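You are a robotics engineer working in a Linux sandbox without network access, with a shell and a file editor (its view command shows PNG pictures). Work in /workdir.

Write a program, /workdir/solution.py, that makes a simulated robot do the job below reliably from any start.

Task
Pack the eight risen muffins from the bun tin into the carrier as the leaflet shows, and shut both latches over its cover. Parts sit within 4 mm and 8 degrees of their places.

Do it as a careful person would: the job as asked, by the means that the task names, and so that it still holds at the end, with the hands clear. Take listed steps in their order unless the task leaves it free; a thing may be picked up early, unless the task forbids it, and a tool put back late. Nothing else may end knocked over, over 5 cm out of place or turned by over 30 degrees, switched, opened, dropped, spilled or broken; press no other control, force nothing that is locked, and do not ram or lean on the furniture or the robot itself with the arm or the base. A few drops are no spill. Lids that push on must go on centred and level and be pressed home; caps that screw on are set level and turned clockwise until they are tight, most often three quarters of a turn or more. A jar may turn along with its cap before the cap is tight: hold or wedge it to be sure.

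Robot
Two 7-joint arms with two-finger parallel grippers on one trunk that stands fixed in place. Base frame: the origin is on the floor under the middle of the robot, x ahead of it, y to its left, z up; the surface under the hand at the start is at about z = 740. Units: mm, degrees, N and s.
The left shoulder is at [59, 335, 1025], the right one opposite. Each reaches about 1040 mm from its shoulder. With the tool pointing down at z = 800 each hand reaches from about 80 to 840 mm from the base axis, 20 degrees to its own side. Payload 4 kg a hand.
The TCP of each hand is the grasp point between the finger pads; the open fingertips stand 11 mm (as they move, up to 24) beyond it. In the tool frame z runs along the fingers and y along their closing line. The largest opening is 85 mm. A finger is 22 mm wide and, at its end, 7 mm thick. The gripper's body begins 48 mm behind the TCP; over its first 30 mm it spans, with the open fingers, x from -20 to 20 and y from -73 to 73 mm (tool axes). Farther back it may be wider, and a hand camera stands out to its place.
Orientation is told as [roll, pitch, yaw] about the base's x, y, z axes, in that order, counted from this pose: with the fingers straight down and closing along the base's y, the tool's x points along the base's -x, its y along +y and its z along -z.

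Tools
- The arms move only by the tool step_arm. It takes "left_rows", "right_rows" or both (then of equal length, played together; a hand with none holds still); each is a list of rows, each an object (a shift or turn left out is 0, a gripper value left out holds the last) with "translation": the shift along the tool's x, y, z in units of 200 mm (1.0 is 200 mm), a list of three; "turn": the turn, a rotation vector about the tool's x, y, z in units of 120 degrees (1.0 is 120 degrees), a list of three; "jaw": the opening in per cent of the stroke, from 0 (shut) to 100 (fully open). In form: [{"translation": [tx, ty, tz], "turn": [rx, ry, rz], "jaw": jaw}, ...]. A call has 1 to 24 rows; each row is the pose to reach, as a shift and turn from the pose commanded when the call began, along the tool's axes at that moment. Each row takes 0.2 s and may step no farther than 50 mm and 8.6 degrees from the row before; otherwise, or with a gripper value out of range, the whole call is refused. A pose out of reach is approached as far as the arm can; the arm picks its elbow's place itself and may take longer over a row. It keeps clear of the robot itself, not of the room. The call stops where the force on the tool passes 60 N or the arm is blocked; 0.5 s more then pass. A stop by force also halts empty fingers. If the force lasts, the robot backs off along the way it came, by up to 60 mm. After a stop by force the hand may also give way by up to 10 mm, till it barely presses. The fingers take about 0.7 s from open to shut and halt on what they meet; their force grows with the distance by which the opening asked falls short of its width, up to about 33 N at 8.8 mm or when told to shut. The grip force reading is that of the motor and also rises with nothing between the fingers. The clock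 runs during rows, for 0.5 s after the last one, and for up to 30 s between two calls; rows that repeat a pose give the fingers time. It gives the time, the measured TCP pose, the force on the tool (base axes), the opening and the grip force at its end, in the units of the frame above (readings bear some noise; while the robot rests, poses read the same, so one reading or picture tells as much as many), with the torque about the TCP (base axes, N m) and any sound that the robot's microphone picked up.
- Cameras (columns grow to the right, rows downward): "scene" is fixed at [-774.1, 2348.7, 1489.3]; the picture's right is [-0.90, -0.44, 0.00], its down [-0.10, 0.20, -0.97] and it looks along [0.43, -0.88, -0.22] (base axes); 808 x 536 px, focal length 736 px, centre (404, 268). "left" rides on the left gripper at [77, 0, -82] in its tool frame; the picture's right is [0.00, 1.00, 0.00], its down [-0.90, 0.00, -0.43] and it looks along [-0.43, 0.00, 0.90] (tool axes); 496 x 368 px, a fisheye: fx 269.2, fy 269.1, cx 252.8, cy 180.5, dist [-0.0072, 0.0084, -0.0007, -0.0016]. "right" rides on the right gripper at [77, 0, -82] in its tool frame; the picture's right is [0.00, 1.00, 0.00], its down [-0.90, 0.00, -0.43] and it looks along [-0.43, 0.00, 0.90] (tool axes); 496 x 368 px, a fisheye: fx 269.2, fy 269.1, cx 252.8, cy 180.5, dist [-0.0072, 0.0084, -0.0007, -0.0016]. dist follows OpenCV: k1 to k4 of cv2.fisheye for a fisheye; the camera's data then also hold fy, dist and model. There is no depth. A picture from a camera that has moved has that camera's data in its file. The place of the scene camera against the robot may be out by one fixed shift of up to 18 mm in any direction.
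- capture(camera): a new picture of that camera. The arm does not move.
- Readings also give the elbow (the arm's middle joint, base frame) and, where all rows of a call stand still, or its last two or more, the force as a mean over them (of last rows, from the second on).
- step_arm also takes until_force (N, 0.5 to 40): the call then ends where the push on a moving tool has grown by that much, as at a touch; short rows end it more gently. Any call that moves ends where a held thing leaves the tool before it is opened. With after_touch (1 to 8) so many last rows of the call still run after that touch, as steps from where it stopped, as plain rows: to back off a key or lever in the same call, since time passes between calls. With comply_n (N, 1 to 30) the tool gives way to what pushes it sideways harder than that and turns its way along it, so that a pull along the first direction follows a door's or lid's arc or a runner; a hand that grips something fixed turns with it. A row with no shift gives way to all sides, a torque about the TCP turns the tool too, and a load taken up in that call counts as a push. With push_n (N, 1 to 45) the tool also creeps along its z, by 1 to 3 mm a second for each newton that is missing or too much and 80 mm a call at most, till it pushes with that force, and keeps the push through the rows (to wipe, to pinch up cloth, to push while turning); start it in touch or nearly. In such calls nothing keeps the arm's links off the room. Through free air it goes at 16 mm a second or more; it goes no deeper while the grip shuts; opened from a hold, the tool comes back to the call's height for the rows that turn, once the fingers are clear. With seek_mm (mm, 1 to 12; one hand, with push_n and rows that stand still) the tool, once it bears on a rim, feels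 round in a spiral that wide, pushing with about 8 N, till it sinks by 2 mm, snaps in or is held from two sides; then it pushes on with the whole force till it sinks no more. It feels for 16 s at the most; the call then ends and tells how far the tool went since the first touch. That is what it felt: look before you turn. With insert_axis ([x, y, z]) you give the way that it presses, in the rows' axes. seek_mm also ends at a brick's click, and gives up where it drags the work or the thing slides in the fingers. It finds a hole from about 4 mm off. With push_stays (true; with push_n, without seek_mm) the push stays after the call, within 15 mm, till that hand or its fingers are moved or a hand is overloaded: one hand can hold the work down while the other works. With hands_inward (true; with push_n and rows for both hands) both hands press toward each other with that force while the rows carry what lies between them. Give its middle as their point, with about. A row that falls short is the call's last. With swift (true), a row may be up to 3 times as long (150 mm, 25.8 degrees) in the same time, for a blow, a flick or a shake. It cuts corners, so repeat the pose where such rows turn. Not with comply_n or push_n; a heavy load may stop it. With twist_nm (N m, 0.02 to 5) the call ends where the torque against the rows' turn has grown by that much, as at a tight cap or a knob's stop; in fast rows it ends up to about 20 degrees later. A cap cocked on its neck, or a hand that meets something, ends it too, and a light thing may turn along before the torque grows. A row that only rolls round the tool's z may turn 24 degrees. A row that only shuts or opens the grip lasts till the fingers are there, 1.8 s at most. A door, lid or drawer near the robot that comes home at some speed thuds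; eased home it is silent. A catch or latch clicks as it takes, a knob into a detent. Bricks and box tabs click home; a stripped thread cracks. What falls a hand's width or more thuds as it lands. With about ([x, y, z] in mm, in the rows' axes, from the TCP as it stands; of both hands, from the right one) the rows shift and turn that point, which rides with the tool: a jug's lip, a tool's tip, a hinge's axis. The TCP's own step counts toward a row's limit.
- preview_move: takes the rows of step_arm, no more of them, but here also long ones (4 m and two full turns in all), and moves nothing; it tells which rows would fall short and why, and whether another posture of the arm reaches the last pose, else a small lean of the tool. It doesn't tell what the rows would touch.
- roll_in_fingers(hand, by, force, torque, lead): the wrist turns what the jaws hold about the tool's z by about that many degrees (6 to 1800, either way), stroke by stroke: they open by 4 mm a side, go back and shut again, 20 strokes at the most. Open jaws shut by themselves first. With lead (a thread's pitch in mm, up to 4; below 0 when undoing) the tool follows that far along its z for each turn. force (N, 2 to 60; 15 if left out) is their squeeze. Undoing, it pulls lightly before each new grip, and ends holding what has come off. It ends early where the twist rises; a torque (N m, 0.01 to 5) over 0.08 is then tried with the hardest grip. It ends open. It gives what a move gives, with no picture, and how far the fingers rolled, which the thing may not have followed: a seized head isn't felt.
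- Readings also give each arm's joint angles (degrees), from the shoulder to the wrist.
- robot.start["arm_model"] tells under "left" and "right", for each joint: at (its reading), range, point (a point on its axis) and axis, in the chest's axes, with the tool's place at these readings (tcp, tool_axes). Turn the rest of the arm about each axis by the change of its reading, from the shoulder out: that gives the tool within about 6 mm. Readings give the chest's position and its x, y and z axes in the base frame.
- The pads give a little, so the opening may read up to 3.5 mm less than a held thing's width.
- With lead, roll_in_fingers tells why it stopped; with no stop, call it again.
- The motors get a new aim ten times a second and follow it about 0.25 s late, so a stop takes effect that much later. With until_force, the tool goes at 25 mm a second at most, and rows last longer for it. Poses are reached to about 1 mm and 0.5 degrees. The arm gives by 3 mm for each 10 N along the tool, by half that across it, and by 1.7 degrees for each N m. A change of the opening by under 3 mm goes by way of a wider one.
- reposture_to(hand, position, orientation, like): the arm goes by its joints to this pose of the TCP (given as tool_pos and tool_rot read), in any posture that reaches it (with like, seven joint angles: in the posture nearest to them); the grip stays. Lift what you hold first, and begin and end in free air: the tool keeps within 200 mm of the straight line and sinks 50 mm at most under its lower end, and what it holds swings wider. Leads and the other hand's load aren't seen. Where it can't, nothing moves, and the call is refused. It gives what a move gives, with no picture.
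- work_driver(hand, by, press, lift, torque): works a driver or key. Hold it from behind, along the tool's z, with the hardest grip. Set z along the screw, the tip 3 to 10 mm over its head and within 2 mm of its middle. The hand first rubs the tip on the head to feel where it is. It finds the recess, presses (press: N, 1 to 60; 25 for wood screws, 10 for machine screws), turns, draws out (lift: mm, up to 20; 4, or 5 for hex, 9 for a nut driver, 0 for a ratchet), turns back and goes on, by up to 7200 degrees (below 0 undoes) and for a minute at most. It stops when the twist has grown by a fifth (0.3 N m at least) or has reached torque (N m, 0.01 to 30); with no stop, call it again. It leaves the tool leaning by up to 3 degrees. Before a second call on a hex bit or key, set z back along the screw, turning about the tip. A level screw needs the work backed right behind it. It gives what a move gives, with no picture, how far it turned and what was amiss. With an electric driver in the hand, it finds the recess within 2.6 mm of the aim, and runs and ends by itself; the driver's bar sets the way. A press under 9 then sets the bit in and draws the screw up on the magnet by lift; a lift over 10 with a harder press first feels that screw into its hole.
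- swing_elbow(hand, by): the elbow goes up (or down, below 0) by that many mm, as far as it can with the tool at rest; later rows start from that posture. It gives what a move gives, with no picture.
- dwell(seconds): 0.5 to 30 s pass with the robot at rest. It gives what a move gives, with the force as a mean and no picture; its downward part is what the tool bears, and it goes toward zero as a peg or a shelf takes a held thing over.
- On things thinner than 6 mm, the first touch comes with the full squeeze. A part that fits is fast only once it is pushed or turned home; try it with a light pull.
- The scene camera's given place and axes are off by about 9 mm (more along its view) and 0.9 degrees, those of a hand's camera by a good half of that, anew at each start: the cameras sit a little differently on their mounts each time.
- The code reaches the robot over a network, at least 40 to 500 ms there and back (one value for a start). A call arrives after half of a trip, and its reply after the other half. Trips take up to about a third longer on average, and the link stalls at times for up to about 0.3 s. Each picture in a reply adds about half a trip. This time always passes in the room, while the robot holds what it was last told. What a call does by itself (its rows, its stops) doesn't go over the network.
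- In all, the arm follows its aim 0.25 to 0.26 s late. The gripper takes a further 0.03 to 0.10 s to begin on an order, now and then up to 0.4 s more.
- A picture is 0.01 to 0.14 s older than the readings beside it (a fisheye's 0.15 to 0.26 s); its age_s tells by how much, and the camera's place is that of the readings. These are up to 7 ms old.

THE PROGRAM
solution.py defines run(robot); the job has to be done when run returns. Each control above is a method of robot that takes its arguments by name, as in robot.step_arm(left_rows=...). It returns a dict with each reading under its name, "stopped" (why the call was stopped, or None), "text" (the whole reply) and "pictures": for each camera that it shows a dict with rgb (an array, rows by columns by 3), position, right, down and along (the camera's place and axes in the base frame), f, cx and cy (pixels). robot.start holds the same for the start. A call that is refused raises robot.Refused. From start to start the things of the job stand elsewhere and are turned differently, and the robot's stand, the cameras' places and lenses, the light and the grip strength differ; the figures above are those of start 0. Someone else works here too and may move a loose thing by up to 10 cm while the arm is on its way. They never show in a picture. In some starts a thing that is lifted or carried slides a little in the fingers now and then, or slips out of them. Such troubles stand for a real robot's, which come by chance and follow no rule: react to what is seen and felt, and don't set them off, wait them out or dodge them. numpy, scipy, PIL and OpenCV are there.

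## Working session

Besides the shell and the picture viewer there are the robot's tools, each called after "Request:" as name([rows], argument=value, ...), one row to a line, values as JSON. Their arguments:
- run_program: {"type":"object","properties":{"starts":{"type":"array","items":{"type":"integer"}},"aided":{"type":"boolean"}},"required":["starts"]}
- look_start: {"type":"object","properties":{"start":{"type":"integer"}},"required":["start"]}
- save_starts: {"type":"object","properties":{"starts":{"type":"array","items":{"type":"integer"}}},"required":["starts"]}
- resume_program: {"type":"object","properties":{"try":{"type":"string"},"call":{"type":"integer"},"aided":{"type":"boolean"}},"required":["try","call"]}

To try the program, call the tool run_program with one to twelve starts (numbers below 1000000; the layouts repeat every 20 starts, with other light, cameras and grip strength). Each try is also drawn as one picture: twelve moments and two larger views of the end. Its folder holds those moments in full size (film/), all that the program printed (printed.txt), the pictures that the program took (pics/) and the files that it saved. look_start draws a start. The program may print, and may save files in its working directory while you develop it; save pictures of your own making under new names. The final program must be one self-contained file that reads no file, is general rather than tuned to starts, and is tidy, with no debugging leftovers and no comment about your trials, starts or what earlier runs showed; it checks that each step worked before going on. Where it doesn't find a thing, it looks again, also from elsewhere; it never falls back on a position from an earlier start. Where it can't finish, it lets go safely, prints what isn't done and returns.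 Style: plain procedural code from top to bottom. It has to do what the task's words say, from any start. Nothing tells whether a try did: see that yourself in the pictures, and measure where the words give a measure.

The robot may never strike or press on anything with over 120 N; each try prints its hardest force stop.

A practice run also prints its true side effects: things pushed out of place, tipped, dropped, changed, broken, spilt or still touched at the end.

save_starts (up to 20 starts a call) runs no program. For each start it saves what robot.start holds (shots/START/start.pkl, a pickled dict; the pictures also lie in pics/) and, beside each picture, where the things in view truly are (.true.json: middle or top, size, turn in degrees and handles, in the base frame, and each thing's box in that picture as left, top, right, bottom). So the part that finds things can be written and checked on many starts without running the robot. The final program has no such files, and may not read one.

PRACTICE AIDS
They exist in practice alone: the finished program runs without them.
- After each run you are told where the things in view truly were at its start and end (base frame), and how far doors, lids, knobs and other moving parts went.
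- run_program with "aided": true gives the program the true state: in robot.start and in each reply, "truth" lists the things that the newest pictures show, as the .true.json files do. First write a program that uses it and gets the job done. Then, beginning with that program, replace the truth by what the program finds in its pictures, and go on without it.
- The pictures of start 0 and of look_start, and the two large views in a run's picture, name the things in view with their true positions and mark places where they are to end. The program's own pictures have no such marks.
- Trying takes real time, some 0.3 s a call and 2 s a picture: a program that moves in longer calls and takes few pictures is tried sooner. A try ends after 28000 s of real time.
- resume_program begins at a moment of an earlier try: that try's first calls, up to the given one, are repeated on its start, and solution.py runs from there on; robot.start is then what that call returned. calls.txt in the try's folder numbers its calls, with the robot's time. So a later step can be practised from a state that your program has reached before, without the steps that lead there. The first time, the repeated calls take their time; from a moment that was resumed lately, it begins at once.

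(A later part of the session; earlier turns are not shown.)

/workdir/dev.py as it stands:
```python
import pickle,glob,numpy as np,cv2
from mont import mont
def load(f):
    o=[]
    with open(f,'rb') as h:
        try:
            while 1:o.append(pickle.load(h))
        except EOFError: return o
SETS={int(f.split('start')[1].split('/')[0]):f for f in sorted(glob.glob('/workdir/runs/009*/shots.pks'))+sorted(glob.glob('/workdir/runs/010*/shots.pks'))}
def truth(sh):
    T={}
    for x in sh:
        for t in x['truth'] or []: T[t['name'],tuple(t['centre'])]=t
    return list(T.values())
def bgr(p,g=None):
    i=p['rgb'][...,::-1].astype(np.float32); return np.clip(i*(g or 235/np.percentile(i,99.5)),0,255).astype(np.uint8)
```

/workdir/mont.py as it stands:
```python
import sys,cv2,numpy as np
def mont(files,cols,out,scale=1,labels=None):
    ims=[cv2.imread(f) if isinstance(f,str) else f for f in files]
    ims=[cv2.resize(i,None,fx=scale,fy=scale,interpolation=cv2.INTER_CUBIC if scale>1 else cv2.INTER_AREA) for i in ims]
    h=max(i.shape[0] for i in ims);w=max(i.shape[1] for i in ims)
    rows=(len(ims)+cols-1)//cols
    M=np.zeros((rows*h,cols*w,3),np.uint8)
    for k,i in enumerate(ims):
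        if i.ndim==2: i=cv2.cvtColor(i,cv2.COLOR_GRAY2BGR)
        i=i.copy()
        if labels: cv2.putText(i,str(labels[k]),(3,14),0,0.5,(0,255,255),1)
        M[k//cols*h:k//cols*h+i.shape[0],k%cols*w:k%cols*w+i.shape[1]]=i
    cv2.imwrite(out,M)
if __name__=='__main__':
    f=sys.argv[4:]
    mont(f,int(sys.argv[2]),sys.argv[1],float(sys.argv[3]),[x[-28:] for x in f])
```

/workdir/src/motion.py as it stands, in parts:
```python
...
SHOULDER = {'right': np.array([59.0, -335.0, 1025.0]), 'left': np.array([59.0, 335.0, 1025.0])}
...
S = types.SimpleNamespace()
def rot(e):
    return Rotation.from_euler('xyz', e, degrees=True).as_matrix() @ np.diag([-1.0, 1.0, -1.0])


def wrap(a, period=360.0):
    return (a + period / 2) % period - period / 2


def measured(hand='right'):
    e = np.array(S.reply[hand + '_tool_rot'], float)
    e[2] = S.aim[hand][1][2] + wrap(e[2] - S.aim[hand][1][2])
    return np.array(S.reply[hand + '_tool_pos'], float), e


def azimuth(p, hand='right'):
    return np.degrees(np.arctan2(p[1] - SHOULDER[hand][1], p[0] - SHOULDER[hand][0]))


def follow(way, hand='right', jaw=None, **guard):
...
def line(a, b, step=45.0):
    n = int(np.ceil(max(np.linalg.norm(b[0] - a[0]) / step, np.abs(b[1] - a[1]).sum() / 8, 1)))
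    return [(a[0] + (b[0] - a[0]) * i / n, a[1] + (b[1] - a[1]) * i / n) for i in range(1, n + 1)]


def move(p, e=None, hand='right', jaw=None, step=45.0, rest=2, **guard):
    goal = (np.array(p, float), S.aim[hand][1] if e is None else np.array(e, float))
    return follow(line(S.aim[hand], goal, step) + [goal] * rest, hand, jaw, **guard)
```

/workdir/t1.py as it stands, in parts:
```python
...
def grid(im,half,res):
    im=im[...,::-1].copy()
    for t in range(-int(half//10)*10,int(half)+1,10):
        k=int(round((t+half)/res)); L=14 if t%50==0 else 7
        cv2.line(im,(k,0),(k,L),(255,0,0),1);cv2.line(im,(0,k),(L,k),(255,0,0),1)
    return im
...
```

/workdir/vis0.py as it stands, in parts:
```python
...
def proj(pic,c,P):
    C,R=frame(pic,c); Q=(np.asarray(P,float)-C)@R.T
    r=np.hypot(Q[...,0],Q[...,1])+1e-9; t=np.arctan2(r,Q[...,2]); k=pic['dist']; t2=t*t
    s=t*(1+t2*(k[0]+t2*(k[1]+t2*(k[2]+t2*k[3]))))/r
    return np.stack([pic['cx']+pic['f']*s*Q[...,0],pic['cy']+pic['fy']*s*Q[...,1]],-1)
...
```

View /workdir/v/a.png

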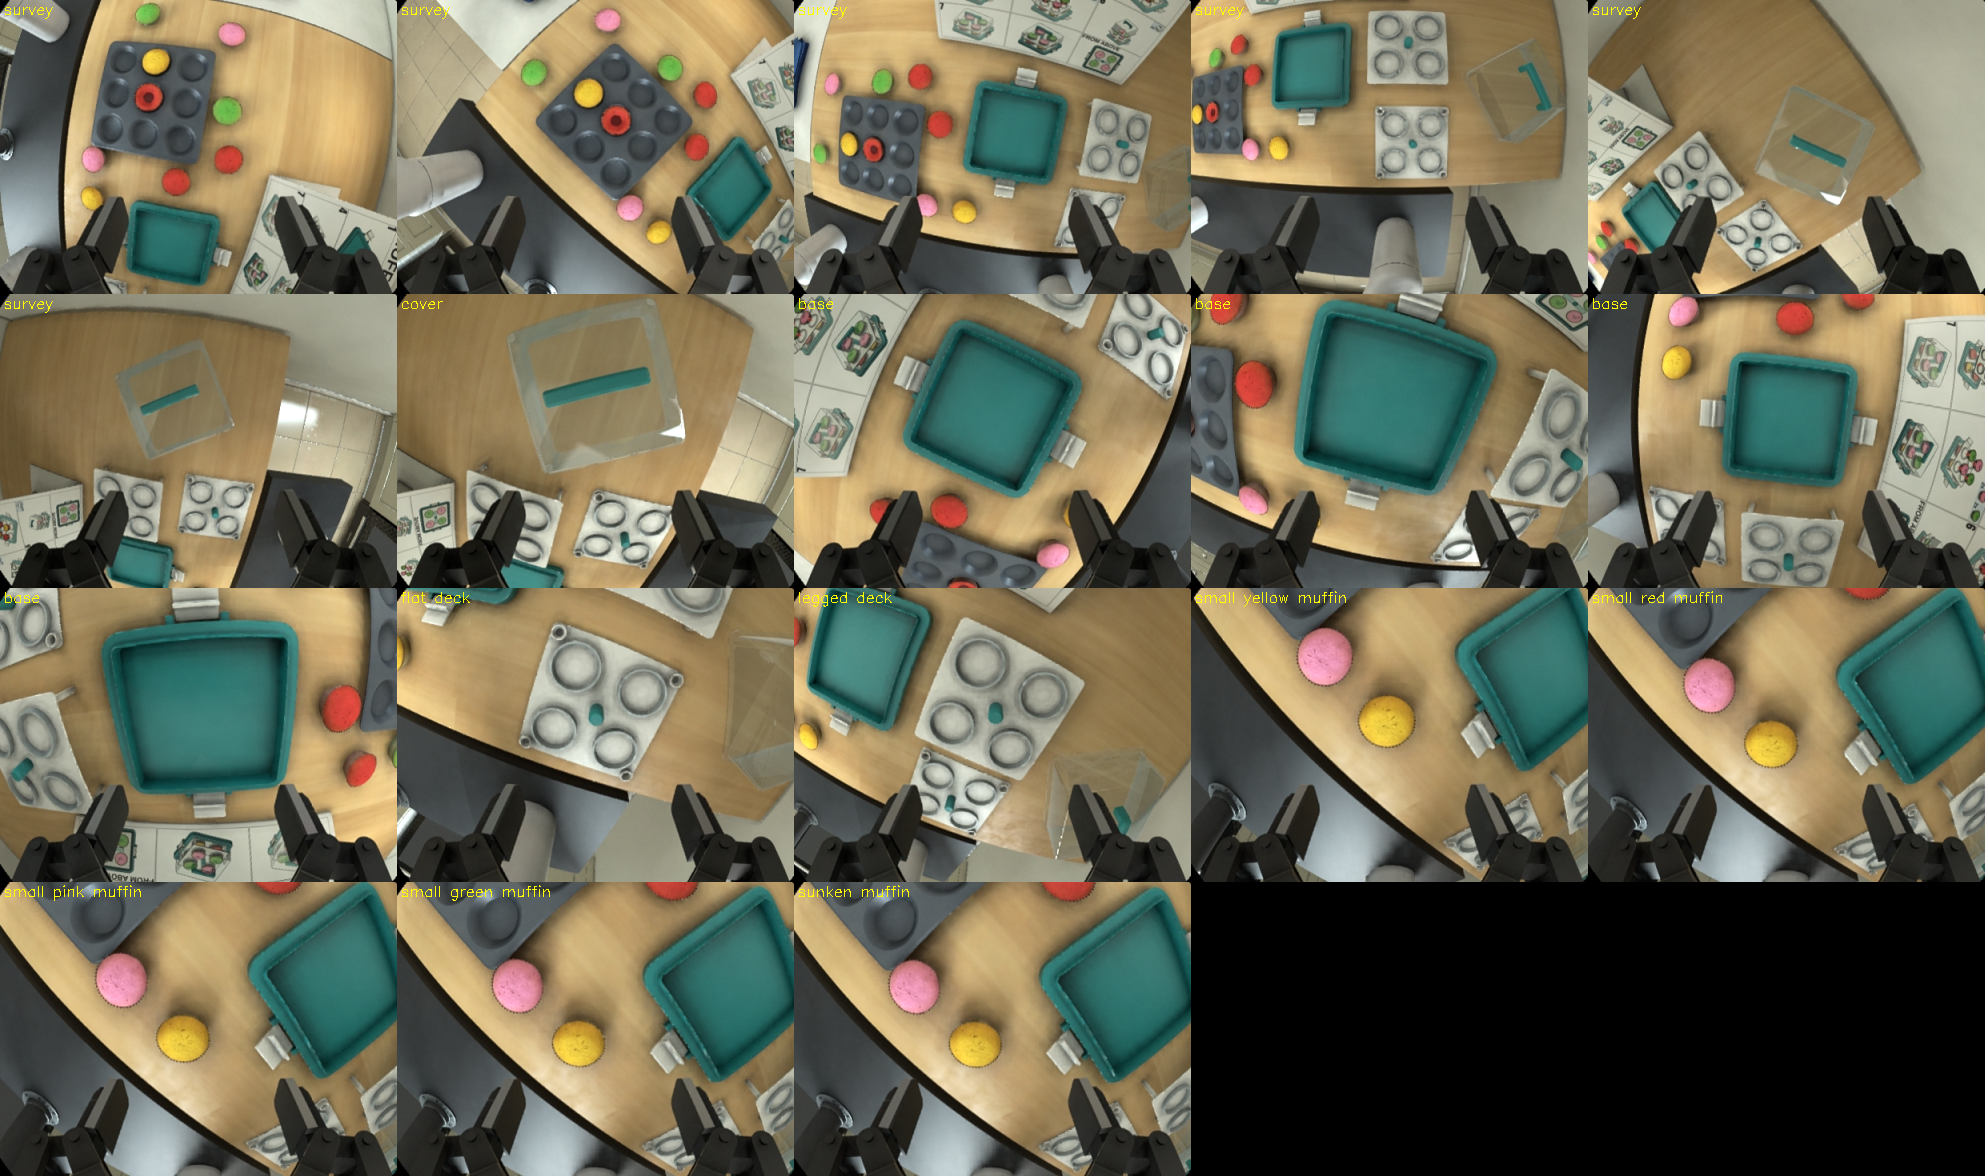

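```bash
cd /workdir && cat > kin.py <<'E'
import sys; sys.path.insert(0,'src')
from dev import *
from motion import rot,line,Rotation
def mk(s,h='right'):
    d=pickle.load(open(f'/workdir/shots/{s}/start.pkl','rb')); m=d['arm_model'][h]
    P=np.array(m['point'])+[0,0,1024.8];A=np.array(m['axis']);A/=np.linalg.norm(A,axis=1)[:,None];at=np.array(m['at']);T=np.array(m['tcp'])+[0,0,1024.8];R0=np.array(m['tool_axes']).T
    def fk(q):
        R=np.eye(3);t=np.zeros(3);ps=[];ax=[]
        for i in range(7):
            p=R@P[i]+t;a=R@A[i];ps.append(p);ax.append(a)
            Q=Rotation.from_rotvec(a*np.radians(q[i]-at[i])).as_matrix();R=Q@R;t=Q@(t-p)+p
        x=R@T+t;ps=np.array(ps);ax=np.array(ax)
        return x,R@R0,np.vstack([np.cross(ax,x-ps).T/1000,ax.T]),ps
    return fk,at,d
def track(fk,q,way,w=np.ones(7)):
    q=np.array(q,float)
    for p,e in way:
        for _ in range(3):
            x,R,J,_p=fk(q); err=np.r_[(p-x)/1000,Rotation.from_matrix(rot(e)@R.T).as_rotvec()]
            Jw=J*w; q+=np.degrees(w*(Jw.T@np.linalg.solve(Jw@Jw.T+1e-5*np.eye(6),err)))
    return q
if __name__=='__main__':
  for s in (16,5):
    fk,at,d=mk(s); sh=load(SETS[s])
    for a,b in zip(sh,sh[1:11]):
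        q=track(fk,a['joints'],line(a['pose'],b['pose'],20))
        print(q.round(),np.array(b['joints']).round(),fk(b['joints'])[3][3].round(),(fk(b['joints'])[0]-b['pose'][0]).round())
E
python kin.py
```

```text
[ 58.  17. -13.  88.  15.  56. -31.] [ 78.  16.  14.  89.   4.  55. -22.] [  89. -217. 1429.] [-0.  0.  0.]
[ 63.   5.  29.  97.   5.  62. -25.] [ 60.   5.  26.  97.   6.  62. -26.] [  84. -299. 1444.] [0. 0. 0.]
[ 53. -32.  22. 118.  21.  77. -35.] [ 56. -33.  23. 118.  22.  78. -37.] [ -61. -520. 1380.] [ 0. -0. -0.]
[ 76. -19.  89.  98.  27.  66. -27.] [ 78. -24.  85.  98.  33.  69. -33.] [  36. -491. 1413.] [1. 0. 0.]
[ 52. -10.  70. 103.  24.  75. -67.] [ 53. -10.  71. 103.  24.  75. -67.] [  27. -390. 1440.] [-0. -1.  0.]
[ 97. -21. 112. 114.  34.  56. -75.] [ 97. -21. 112. 114.  34.  56. -74.] [  92. -474. 1419.] [1. 0. 0.]
[ 184.  -36.  125.   98.   44.   74. -138.] [ 176.  -54.   95.   99.   61.   94. -154.] [ 398. -344. 1275.] [ 0.  0. -0.]
[159. -73.  77. 106.  70.  97. -73.] [159. -73.  77. 106.  70.  97. -73.] [ 438. -462. 1155.] [-0. -0.  0.]
[153. -81.  55. 101.  68. 107.  13.] [149. -74.  62. 101.  64.  98.  17.] [ 411. -529. 1143.] [0. 0. 0.]
[164. -85.  67. 104.  79. 110.  84.] [161. -75.  78. 105.  72.  98.  88.] [ 445. -455. 1139.] [-0.  0.  0.]
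[ 54.  17. -18.  88.  18.  57. -33.] [ 74.  16.   9.  89.   7.  55. -24.] [  96. -221. 1430.] [-0. -0. -0.]
[ 58.   5.  24.  97.   6.  62. -26.] [ 55.   5.  21.  97.   6.  62. -26.] [  87. -302. 1444.] [ 0. -1.  0.]
[ 48. -31.  20. 118.  19.  76. -31.] [ 51. -32.  21. 118.  20.  77. -33.] [ -75. -504. 1383.] [-0. -0. -0.]
[ 79. -13.  98.  98.  19.  63. -19.] [ 78. -17.  93.  98.  25.  64. -24.] [  48. -447. 1429.] [-0. -0. -0.]
[ 47.  -8.  67. 103.  21.  73. -64.] [ 46.  -8.  67. 103.  21.  73. -64.] [  32. -373. 1443.] [-0.  0. -0.]
[ -3.  31.  61.  99. -27.  58. -15.] [ -4.  31.  60.  99. -26.  58. -16.] [ 279. -355. 1383.] [-0.  0. -0.]
[ 69.  42.  64.  91. -24.  68. -77.] [ 69.  42.  65.  92. -25.  68. -76.] [ 172.  -65. 1332.] [-0. -0.  0.]
[ 39.  31.  34. 101. -21.  54.  11.] [ 38.  31.  34. 101. -21.  54.  10.] [ 237. -197. 1383.] [-0.  0. -0.]
[ 11.  22.  12.  95. -22.  64.  96.] [ 11.  22.  12.  95. -22.  64.  96.] [ 220. -304. 1413.] [ 0. -0.  0.]
[ 14.  31.  -3.  97.   2.  51. 149.] [ 13.  31.  -3.  97.   2.  52. 149.] [ 274. -284. 1384.] [ 0. -0. -0.]
```

```bash
cd /workdir && cat > src/rp.py <<'E'
import time
def rp(p,e):
    a=azimuth(p); like=[a-30,30,-40,90,20,65,150-a+e[2]]
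    t=S.reply['time_s']
    try: S.reply=S.robot.reposture_to(hand='right',position=[float(x) for x in p],orientation=[float(wrap(x)) for x in e],like=[float(x) for x in like])
    except S.robot.Refused as x: print('REFUSED',p,e,x); return
    S.aim['right']=(np.array(p,float),np.array(e,float)); q,f=measured()
    print(p,e,'dt %.1f'%(S.reply['time_s']-t),(q-p).round(1),(f-e).round(1),S.reply['right_joint angles'],S.reply['right_elbow'],S.reply['stopped'],[l for l in S.reply['text'].split('\n') if not l.startswith(('left','right_','chest','time'))])
def run(robot):
    S.robot,S.reply=robot,robot.start
    S.aim={h:(np.array(S.reply[h+'_tool_pos'],float),np.array(S.reply[h+'_tool_rot'],float)) for h in SHOULDER}
    move([260,560,1080],[0,0,90],'left',rest=0)
    for p,e in [((430,-200,1040),(0,10,-60)),((490,70,1060),(0,22,-80)),((300,140,1060),(0,22,-135)),((430,-110,1085),(0,18,-170)),((283,-330,1090),(0,18,-180)),((430,-560,1085),(0,18,-215)),((340,-550,1085),(0,15,-300)),((430,-150,930),(0,15,-250)),((430,-150,930),(0,0,10)),((280,-366,900),(0,0,-160)),((280,-60,880),(0,0,-130)),((520,320,880),(0,25,-125)),((440,-150,880),(0,25,-200)),((440,-150,870),(0,25,-200)),((440,-150,1000),(0,25,-200)),((240,-300,800+100),(0,0,-200)),((900,300,1000),(0,0,-200))]:
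        rp(p,e)
        if p[2]==870: move(S.aim['right'][0]+[0,0,20]); print(measured())
    print(S.robot.swing_elbow(hand='right',by=300)['text'])
    print(S.robot.preview_move(right_rows=[{'translation':[0,0,0.1]},{'translation':[0,3,0.1]}])['text'])
E
cat src/motion.py src/rp.py > solution.py
```

```text
(no output)
```

Request:
run_program(starts=[19])

```text
start 19: the program ran to its end; ended at 97 s after 21 calls; force stops 0; side effects: none; picture: runs/011_start19/film.png
truly, at the start (base frame, mm): carrier base middle [439.0, -279.0, 751.0], turned -10.0 degrees; flat deck middle [307.0, -512.0, 756.0], turned -93.0 degrees; legged deck middle [507.0, -502.0, 779.0], turned -80.0 degrees; small red muffin middle [297.0, 15.0, 759.0], turned -35.0 degrees; small yellow muffin middle [550.0, -71.0, 756.0], turned -68.0 degrees; small red muffin middle [443.0, -58.0, 759.0], turned 31.0 degrees; small yellow muffin middle [443.0, 15.0, 759.0], turned 106.0 degrees; small green muffin middle [376.0, 181.0, 756.0], turned 13.0 degrees; small pink muffin middle [261.0, -167.0, 756.0], turned 103.0 degrees; small green muffin middle [370.0, -58.0, 759.0], turned 125.0 degrees; small pink muffin middle [613.0, 87.0, 756.0], turned -47.0 degrees; carrier cover middle [432.0, -764.0, 801.0], turned 156.0 degrees; sunken muffin middle [370.0, 15.0, 755.0], turned 12.0 degrees; bun tin middle [370.0, 15.0, 748.0], turned -90.0 degrees; carrier right latch middle [551.0, -300.0, 755.0], turned to 65.0 degrees (shut 0.0, open 65.0); carrier leaflet middle [715.0, -273.0, 873.0], turned -90.0 degrees
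truly, at the end (base frame, mm): carrier base middle [439.0, -279.0, 751.0], turned -10.0 degrees; flat deck middle [307.0, -512.0, 756.0], turned -93.0 degrees; legged deck middle [507.0, -502.0, 779.0], turned -80.0 degrees; small red muffin middle [297.0, 15.0, 759.0], turned -35.0 degrees; small yellow muffin middle [550.0, -71.0, 756.0], turned -68.0 degrees; small red muffin middle [443.0, -58.0, 759.0], turned 31.0 degrees; small yellow muffin middle [443.0, 15.0, 759.0], turned 106.0 degrees; small green muffin middle [376.0, 181.0, 756.0], turned 13.0 degrees; small pink muffin middle [261.0, -167.0, 756.0], turned 103.0 degrees; small green muffin middle [370.0, -58.0, 759.0], turned 125.0 degrees; small pink muffin middle [613.0, 87.0, 756.0], turned -47.0 degrees; carrier cover middle [432.0, -764.0, 801.0], turned 156.0 degrees; carrier left latch middle [326.0, -258.0, 755.0], turned to 65.0 degrees (shut 0.0, open 65.0); carrier right latch middle [551.0, -300.0, 755.0], turned to 65.0 degrees (shut 0.0, open 65.0); sunken muffin middle [370.0, 15.0, 755.0], turned 12.0 degrees; bun tin middle [370.0, 15.0, 748.0], turned -90.0 degrees
truly, parts that move: carrier right latch turns from 0 (shut) to 65 (open) degrees: 65 at the start, 65 to 65 on the way, 65 at the end; carrier left latch turns from 0 (shut) to 65 (open) degrees: 65 at the start, 65 to 65 on the way, 65 at the end
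1  0.  -0.1] [-0.1 -0.1  0.1] [-71.1, 11.7, -55.1, 93.4, 24.1, 84.0, -107.1] [75.9, -407.9, 1439.8] None []
(430, -150, 930) (0, 15, -250) dt 4.8 [0.2 0.8 0. ] [ 0.2  0.1 -0.2] [11.3, 29.1, -36.9, 99.9, 33.2, 67.5, -131.9] [259.3, -297.3, 1392.6] None []
(430, -150, 930) (0, 0, 10) dt 14.9 [0.  0.2 0.3] [ 0.1 -0.1  0.1] [-6.0, 28.3, -45.7, 102.1, 23.2, 59.4, 141.7] [253.6, -357.3, 1395.1] None []
(280, -366, 900) (0, 0, -160) dt 7.2 [-0.1 -0.1  0.3] [-0.1  0.2  0.3] [-58.1, 4.9, -50.4, 135.4, 5.5, 41.5, 24.0] [71.2, -360.9, 1443.8] None []
(280, -60, 880) (0, 0, -130) dt 5.2 [-0.1  0.3  0.5] [-0.1 -0.1  0. ] [32.0, 21.1, -23.8, 118.0, 12.1, 43.2, -13.2] [190.5, -253.6, 1418.5] None []
(520, 320, 880) (0, 25, -125) dt 4.4 [-0.4 -0.1  0.1] [-0.1  0.1 -0.1] [53.8, 59.1, -2.2, 45.8, 2.1, 49.9, -0.5] [278.3, -42.4, 1243.4] None []
(440, -150, 880) (0, 25, -200) dt 6.6 [-0.2  0.1 -0.1] [-0.1 -0.3  0. ] [28.2, 23.0, -16.3, 121.6, 52.9, 36.1, -106.3] [206.9, -259.6, 1415.6] None []
(440, -150, 870) (0, 25, -200) dt 1.3 [0.4 0.5 0.4] [ 0.  -0.3  0. ] [29.1, 24.3, -15.2, 122.1, 54.9, 34.9, -108.6] [211.3, -251.3, 1410.5] None []
(array([ 440.2, -150.5,  890.3]), array([-1.00e-01,  2.47e+01, -2.00e+02]))
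(440, -150, 1000) (0, 25, -200) dt 2.1 [-0.2  0.1  0.1] [-0.2 -0.1  0.1] [9.6, 12.6, -37.2, 110.0, 37.7, 54.8, -86.1] [147.7, -321.9, 1435.0] None []
(240, -300, 900) (0, 0, -200) dt 4.5 [ 0.1 -0.2  0.1] [-0.2  0.   0.1] [-43.6, -3.9, -48.1, 140.9, -4.7, 41.7, -20.9] [28.8, -313.8, 1442.3] None []
REFUSED (900, 300, 1000) (0, 0, -200) it found no way there; nothing moved
time_s: 96.7
left_tool_pos: [259.8, 559.0, 1078.0]
left_tool_rot: [0.0, 0.1, 90.0]
left_ft_force: [0.2, -0.1, 0.3]
left_torque: [0.0, -0.01, 0.04]
left_finger_gap: 85.0
left_gripper_force: 0.1
left_joint angles: [7.6, -3.4, 54.4, 102.6, 2.8, 79.4, 136.3]
left_elbow: [42.6, 342.1, 1447.4]
right_tool_pos: [240.1, -300.1, 900.2]
right_tool_rot: [-0.2, 0.0, 160.1]
right_ft_force: [0.7, 0.2, -0.2]
right_torque: [0.01, 0.0, 0.0]
right_finger_gap: 85.3
right_gripper_force: 0.1
right_joint angles: [-43.6, -3.9, -48.1, 140.9, -4.7, 41.7, -20.9]
right_elbow: [33.3, -309.2, 1443.8]
right hand out of reach, approached as far as the arm can: row 1
chest position: [0.0, 0.1, 1024.9]
chest axes: [[1.0, 0.0, 0.0], [0.0, 1.0, 0.0], [0.0, 0.0, 1.0]]
right hand would fall short: row 2 (row 2: joint 4 at its end (1 is at the shoulder); short by 550.0 mm and 0.0 degrees; another posture of the arm reaches the last pose)
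```

```bash
cat /workdir/runs/011*/calls.txt | head -30
```

```text
1 3.6 s step_arm
2 16.2 s reposture_to
3 19.3 s reposture_to
4 25.2 s reposture_to
5 28.5 s reposture_to
6 32.0 s reposture_to
7 36.4 s reposture_to
8 42.3 s reposture_to
9 47.1 s reposture_to
10 62.0 s reposture_to
11 69.2 s reposture_to
12 74.4 s reposture_to
13 78.8 s reposture_to
14 85.4 s reposture_to
15 86.7 s reposture_to
16 88.3 s step_arm
17 90.4 s reposture_to
18 94.9 s reposture_to
19 96.7 s swing_elbow
20 97.2 s preview_move
```

```bash
cd /workdir && cat > src/rp.py <<'E'
def rp(p,e,like=None):
    a=azimuth(p); like=like or [a-30,30,-40,90,20,65,150-a+e[2]]
    S.reply=S.robot.reposture_to(hand='right',position=[float(x) for x in p],orientation=[float(wrap(x)) for x in e],like=[float(x) for x in like])
    S.aim['right']=(np.array(p,float),np.array(e,float))
def go(way,**k):
    follow(way,**k); S.aim['right']=way[-1]; return np.r_[measured()[0]-way[-1][0],measured()[1]-way[-1][1]]
def run(robot):
    S.robot,S.reply=robot,robot.start
    S.aim={h:(np.array(S.reply[h+'_tool_pos'],float),np.array(S.reply[h+'_tool_rot'],float)) for h in SHOULDER}
    move([260,560,1080],[0,0,90],'left',rest=0)
    rng=np.random.default_rng(0); c=np.array([440,-150,900.]); e=np.array([0,10,-150.])
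    move(c,e); E={}
    def add(k,v): E.setdefault(k,[]).append(v)
    for n in range(8):
        p=c+rng.normal(0,3,3); t=S.reply['time_s']; rp(p,e,S.reply['right_joint angles']); add('rp',np.r_[measured()[0]-p,measured()[1]-e]); add('t',[S.reply['time_s']-t])
        add('down1',go(line(S.aim['right'],(p-[0,0,12],e),1.0),until_force=3))
        add('still',go([S.aim['right']]*3))
        add('up',go([(p,e)]*3))
        add('down2',go(line(S.aim['right'],(p-[0,0,12],e),2.0)))
        add('upslow',go(line(S.aim['right'],(p,e),3.0)))
        q=p+rng.normal(0,2,3); add('small',go([(q,e)]*3))
        add('smallslow',go(line(S.aim['right'],(p,e),0.5)))
    for k,v in E.items():
        v=np.array(v); print(k,v.mean(0).round(2),v.std(0).round(2))
    print(np.array([E[k][3] for k in E if k!='t']).round(1))
E
cat src/motion.py src/rp.py > solution.py
```

```text
(no output)
```

Request:
run_program(starts=[4], aided=true)

```text
start 4: the program ran to its end; ended at 119 s after 66 calls; force stops 0; side effects: none; picture: runs/012_start4/film.png
truly, at the start (base frame, mm): carrier base middle [440.0, -133.0, 751.0], turned -97.0 degrees; flat deck middle [294.0, -423.0, 756.0], turned -82.0 degrees; legged deck middle [484.0, -374.0, 779.0], turned -86.0 degrees; small red muffin middle [297.0, 115.0, 759.0], turned -35.0 degrees; small yellow muffin middle [370.0, 188.0, 759.0], turned 40.0 degrees; small red muffin middle [527.0, 31.0, 756.0], turned 107.0 degrees; small yellow muffin middle [443.0, 115.0, 759.0], turned 106.0 degrees; small green muffin middle [387.0, 311.0, 756.0], turned 136.0 degrees; small pink muffin middle [276.0, 257.0, 756.0], turned -136.0 degrees; small green muffin middle [276.0, -240.0, 756.0], turned -166.0 degrees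; small pink muffin middle [497.0, 251.0, 757.0], turned -133.0 degrees; carrier cover middle [354.0, -647.0, 801.0], turned 19.0 degrees; carrier right latch middle [426.0, -247.0, 755.0], turned to 65.0 degrees (shut 0.0, open 65.0); sunken muffin middle [370.0, 115.0, 755.0], turned 12.0 degrees; bun tin middle [370.0, 115.0, 748.0], turned -90.0 degrees; carrier left latch middle [454.0, -20.0, 755.0], turned to 65.0 degrees (shut 0.0, open 65.0)
truly, at the end (base frame, mm): carrier base middle [440.0, -133.0, 751.0], turned -97.0 degrees; flat deck middle [294.0, -423.0, 756.0], turned -82.0 degrees; legged deck middle [484.0, -374.0, 779.0], turned -86.0 degrees; small red muffin middle [297.0, 115.0, 759.0], turned -35.0 degrees; small yellow muffin middle [370.0, 188.0, 759.0], turned 40.0 degrees; small red muffin middle [527.0, 31.0, 756.0], turned 107.0 degrees; small yellow muffin middle [443.0, 115.0, 759.0], turned 106.0 degrees; small green muffin middle [387.0, 311.0, 756.0], turned 136.0 degrees; small pink muffin middle [276.0, 257.0, 756.0], turned -136.0 degrees; small green muffin middle [276.0, -240.0, 756.0], turned -166.0 degrees; small pink muffin middle [497.0, 251.0, 757.0], turned -133.0 degrees; carrier cover middle [354.0, -647.0, 801.0], turned 19.0 degrees; carrier right latch middle [426.0, -247.0, 755.0], turned to 65.0 degrees (shut 0.0, open 65.0); carrier left latch middle [454.0, -20.0, 755.0], turned to 65.0 degrees (shut 0.0, open 65.0); carrier leaflet middle [706.0, -164.0, 873.0], turned -88.0 degrees; sunken muffin middle [370.0, 115.0, 755.0], turned 12.0 degrees
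truly, parts that move: carrier right latch turns from 0 (shut) to 65 (open) degrees: 65 at the start, 65 to 65 on the way, 65 at the end; carrier left latch turns from 0 (shut) to 65 (open) degrees: 65 at the start, 65 to 65 on the way, 65 at the end
rp [-0.08  0.07  0.16 -0.05  0.3   0.  ] [0.27 0.36 0.2  0.05 0.   0.  ]
t [1.01] [0.06]
down1 [-0.16 -0.12 -0.   -0.09  0.3   0.  ] [0.48 0.2  0.31 0.03 0.   0.  ]
still [-0.09 -0.14  0.08 -0.04  0.3   0.  ] [0.44 0.22 0.32 0.05 0.   0.  ]
up [-0.36  0.33  0.2  -0.01  0.3   0.  ] [0.31 0.2  0.31 0.03 0.   0.  ]
down2 [-0.08 -0.05 -0.19 -0.1   0.3   0.  ] [0.28 0.32 0.3  0.   0.   0.  ]
upslow [ 0.17 -0.03  0.06 -0.02  0.31  0.  ] [0.22 0.21 0.27 0.04 0.03 0.  ]
small [ 0.01 -0.04  0.11 -0.02  0.3   0.  ] [0.27 0.28 0.25 0.04 0.   0.  ]
smallslow [-0.09  0.05 -0.02 -0.06  0.3   0.  ] [0.26 0.13 0.41 0.05 0.   0.  ]
[[-0.2  0.3  0.2 -0.1  0.3  0. ]
 [ 0.6 -0.1 -0.6 -0.1  0.3  0. ]
 [ 0.7 -0.2 -0.4  0.   0.3  0. ]
 [-0.   0.6  0.2  0.   0.3  0. ]
 [ 0.2 -0.1 -0.7 -0.1  0.3  0. ]
 [ 0.4 -0.2 -0.5  0.   0.4  0. ]
 [ 0.3  0.  -0.3 -0.1  0.3  0. ]
 [ 0.2 -0.1 -0.4  0.   0.3  0. ]]
```

```bash
cd /workdir && cat > c1.py <<'E'
from dev import *
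import vis0
import matplotlib; matplotlib.use('Agg'); import matplotlib.pyplot as plt
Z=np.zeros(6); out={}
fig,ax=plt.subplots(1,2,figsize=(18,9))
col={'small red muffin':'r','small yellow muffin':'gold','small green muffin':'g','small pink muffin':'hotpink','carrier base':'teal','flat deck':'gray','legged deck':'silver','wood':'brown','carrier cover':'c','bun tin':'k'}
for s,f in SETS.items():
    sh=load(f); T=truth(sh); px={}
    allp=np.concatenate([x['pic']['rgb'][20:210,100:400].reshape(-1,3) for x in sh[:6]]).astype(float)+1
    lr=np.log(allp[:,0]/allp[:,2]); lg=np.log(allp[:,0]/allp[:,1]); m=(lr>0.3)&(lg>0.05)&(allp.sum(1)>100)
    wood=np.median(allp[m],0); print(s,wood,m.mean().round(2),np.percentile(allp.max(1),99))
    px['wood']=[allp[m][::400]]
    for x in sh:
        p=x['pic']
        for t in T:
            n=t['name']
            if n not in col: continue
            c=np.array(t['centre'],float); a=np.radians(t['yaw']); rng=np.random.default_rng(0)
            if 'muffin' in n: P=c+np.c_[rng.uniform(-11,11,(8,2)),np.full(8,12)]
            elif 'base' in n: P=c+np.c_[rng.uniform(-60,60,(8,2)),np.full(8,-5)]
            elif 'deck' in n: P=np.array([[c[0]+i*40*np.cos(a)-j*40*np.sin(a),c[1]+i*40*np.sin(a)+j*40*np.cos(a),743 if 'flat' in n else 790] for i in(-1,1) for j in(-1,1)])
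            elif 'tin' in n: P=c+np.array([[i*37,j*37,8] for i in(-1,1) for j in(-1,1)])
            else: continue
            u=vis0.proj(p,Z,P).round().astype(int); ok=(u[:,0]>120)&(u[:,0]<380)&(u[:,1]>10)&(u[:,1]<205)
            px.setdefault(n,[]).append(p['rgb'][u[ok,1],u[ok,0]].astype(float)+1)
    for n,v in px.items():
        v=np.concatenate(v)
        for k,w in enumerate([v,v/wood*[170,130,85]]):
            ax[k].plot(np.log(w[:,0]/w[:,1]),np.log(w[:,2]/w[:,1]),'.',color=col[n],ms=2)
for a in ax: a.set_xlim(-2,2.2); a.set_ylim(-2.5,0.8); a.grid()
plt.tight_layout(); plt.savefig('v/a.png',dpi=80)
E
python c1.py
```

```text
Traceback (most recent call last):
  File "/workdir/c1.py", line 3, in <module>
    import matplotlib; matplotlib.use('Agg'); import matplotlib.pyplot as plt
    ^^^^^^^^^^^^^^^^^
ModuleNotFoundError: No module named 'matplotlib'
```

View /workdir/v/a.png

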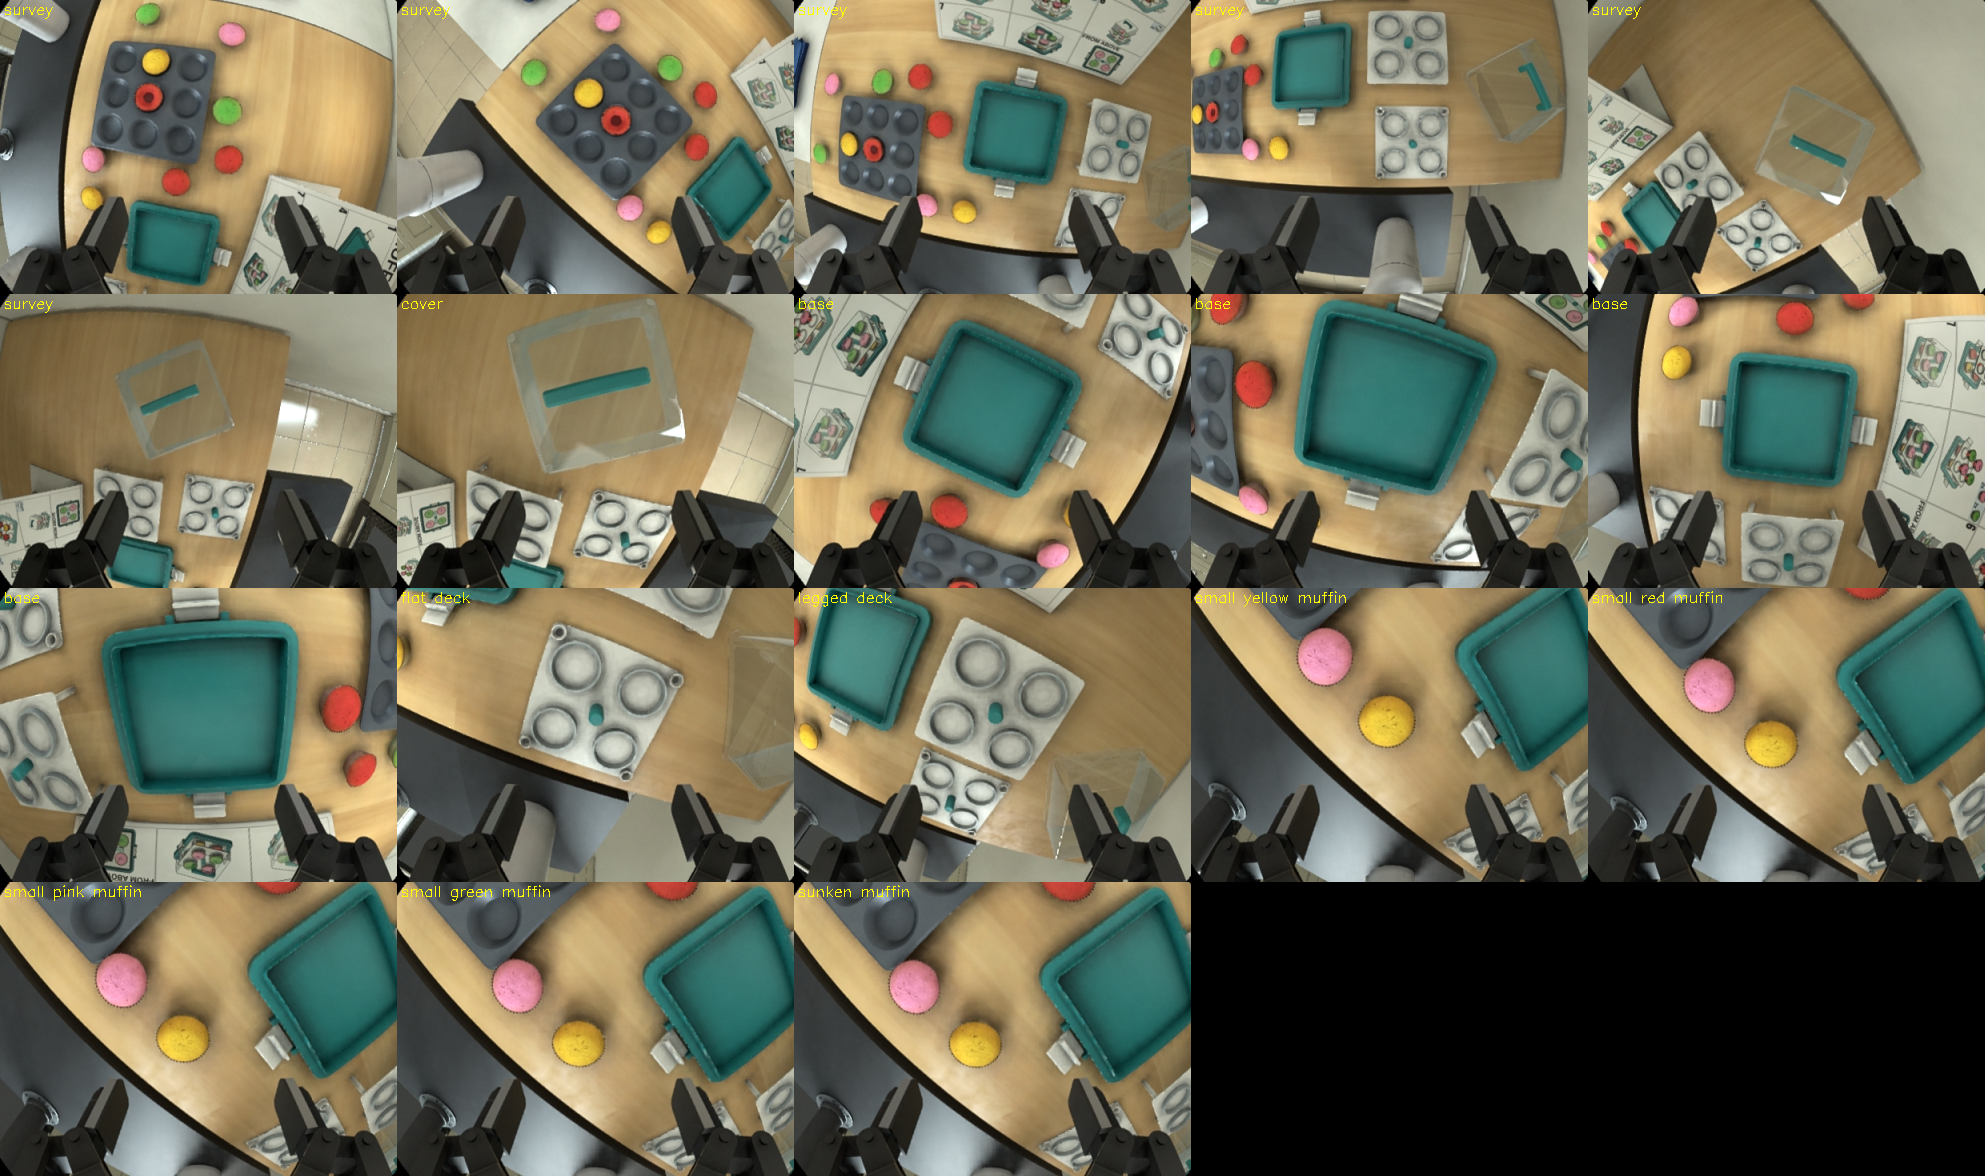

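```bash
cd /workdir && python - <<'E'
s=open('c1.py').read()
s=s.replace("import matplotlib; matplotlib.use('Agg'); import matplotlib.pyplot as plt\n","")
s=s.replace("fig,ax=plt.subplots(1,2,figsize=(18,9))","ax=[np.full((660,800,3),255,np.uint8) for _ in range(2)]\nXY=lambda a,b:(int((a+2)*200),int((0.8-b)*200))\nfor im in ax:\n    for g in np.arange(-2.5,2.1,.5):\n        cv2.line(im,XY(g,-3),XY(g,1),(220,)*3);cv2.line(im,XY(-2,g),XY(2,g),(220,)*3);cv2.putText(im,str(g),XY(g,.7),0,.4,(0,0,0));cv2.putText(im,str(g),XY(-2,g),0,.4,(0,0,0))")
s=s.replace("col={","col0={").replace("for s,f in SETS","col=dict(zip(col0,[(0,0,255),(0,200,230),(0,160,0),(200,100,255),(140,140,0),(130,130,130),(170,170,170),(30,70,130),(255,255,0),(0,0,0)]))\nfor s,f in SETS")
s=s.replace("ax[k].plot(np.log(w[:,0]/w[:,1]),np.log(w[:,2]/w[:,1]),'.',color=col[n],ms=2)","for a,b in zip(np.log(w[:,0]/w[:,1]),np.log(w[:,2]/w[:,1])): cv2.circle(ax[k],XY(a,b),0,col[n],-1)")
s=s[:s.index("for a in ax: a.set")]+"mont(ax,2,'v/a.png')\n"
open('c1.py','w').write(s)
E
python c1.py
```

```text
1 [110.  93.  63.] 0.56 189.0
2 [105.  87.  58.] 0.58 145.0
3 [84. 68. 43.] 0.64 157.0
4 [134. 111.  76.] 0.64 205.0
10 [102.  81.  53.] 0.64 156.0
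11 [121.  90.  60.] 0.68 196.0
12 [112.  90.  60.] 0.55 168.0
14 [105.  88.  63.] 0.51 187.0
15 [106.  88.  61.] 0.57 147.0
16 [98. 81. 56.] 0.61 163.0
18 [124.  99.  66.] 0.57 202.0
19 [128. 104.  70.] 0.55 178.0
5 [125. 100.  64.] 0.59 183.0
6 [118.  94.  63.] 0.62 177.0
7 [100.  87.  62.] 0.51 155.0
```

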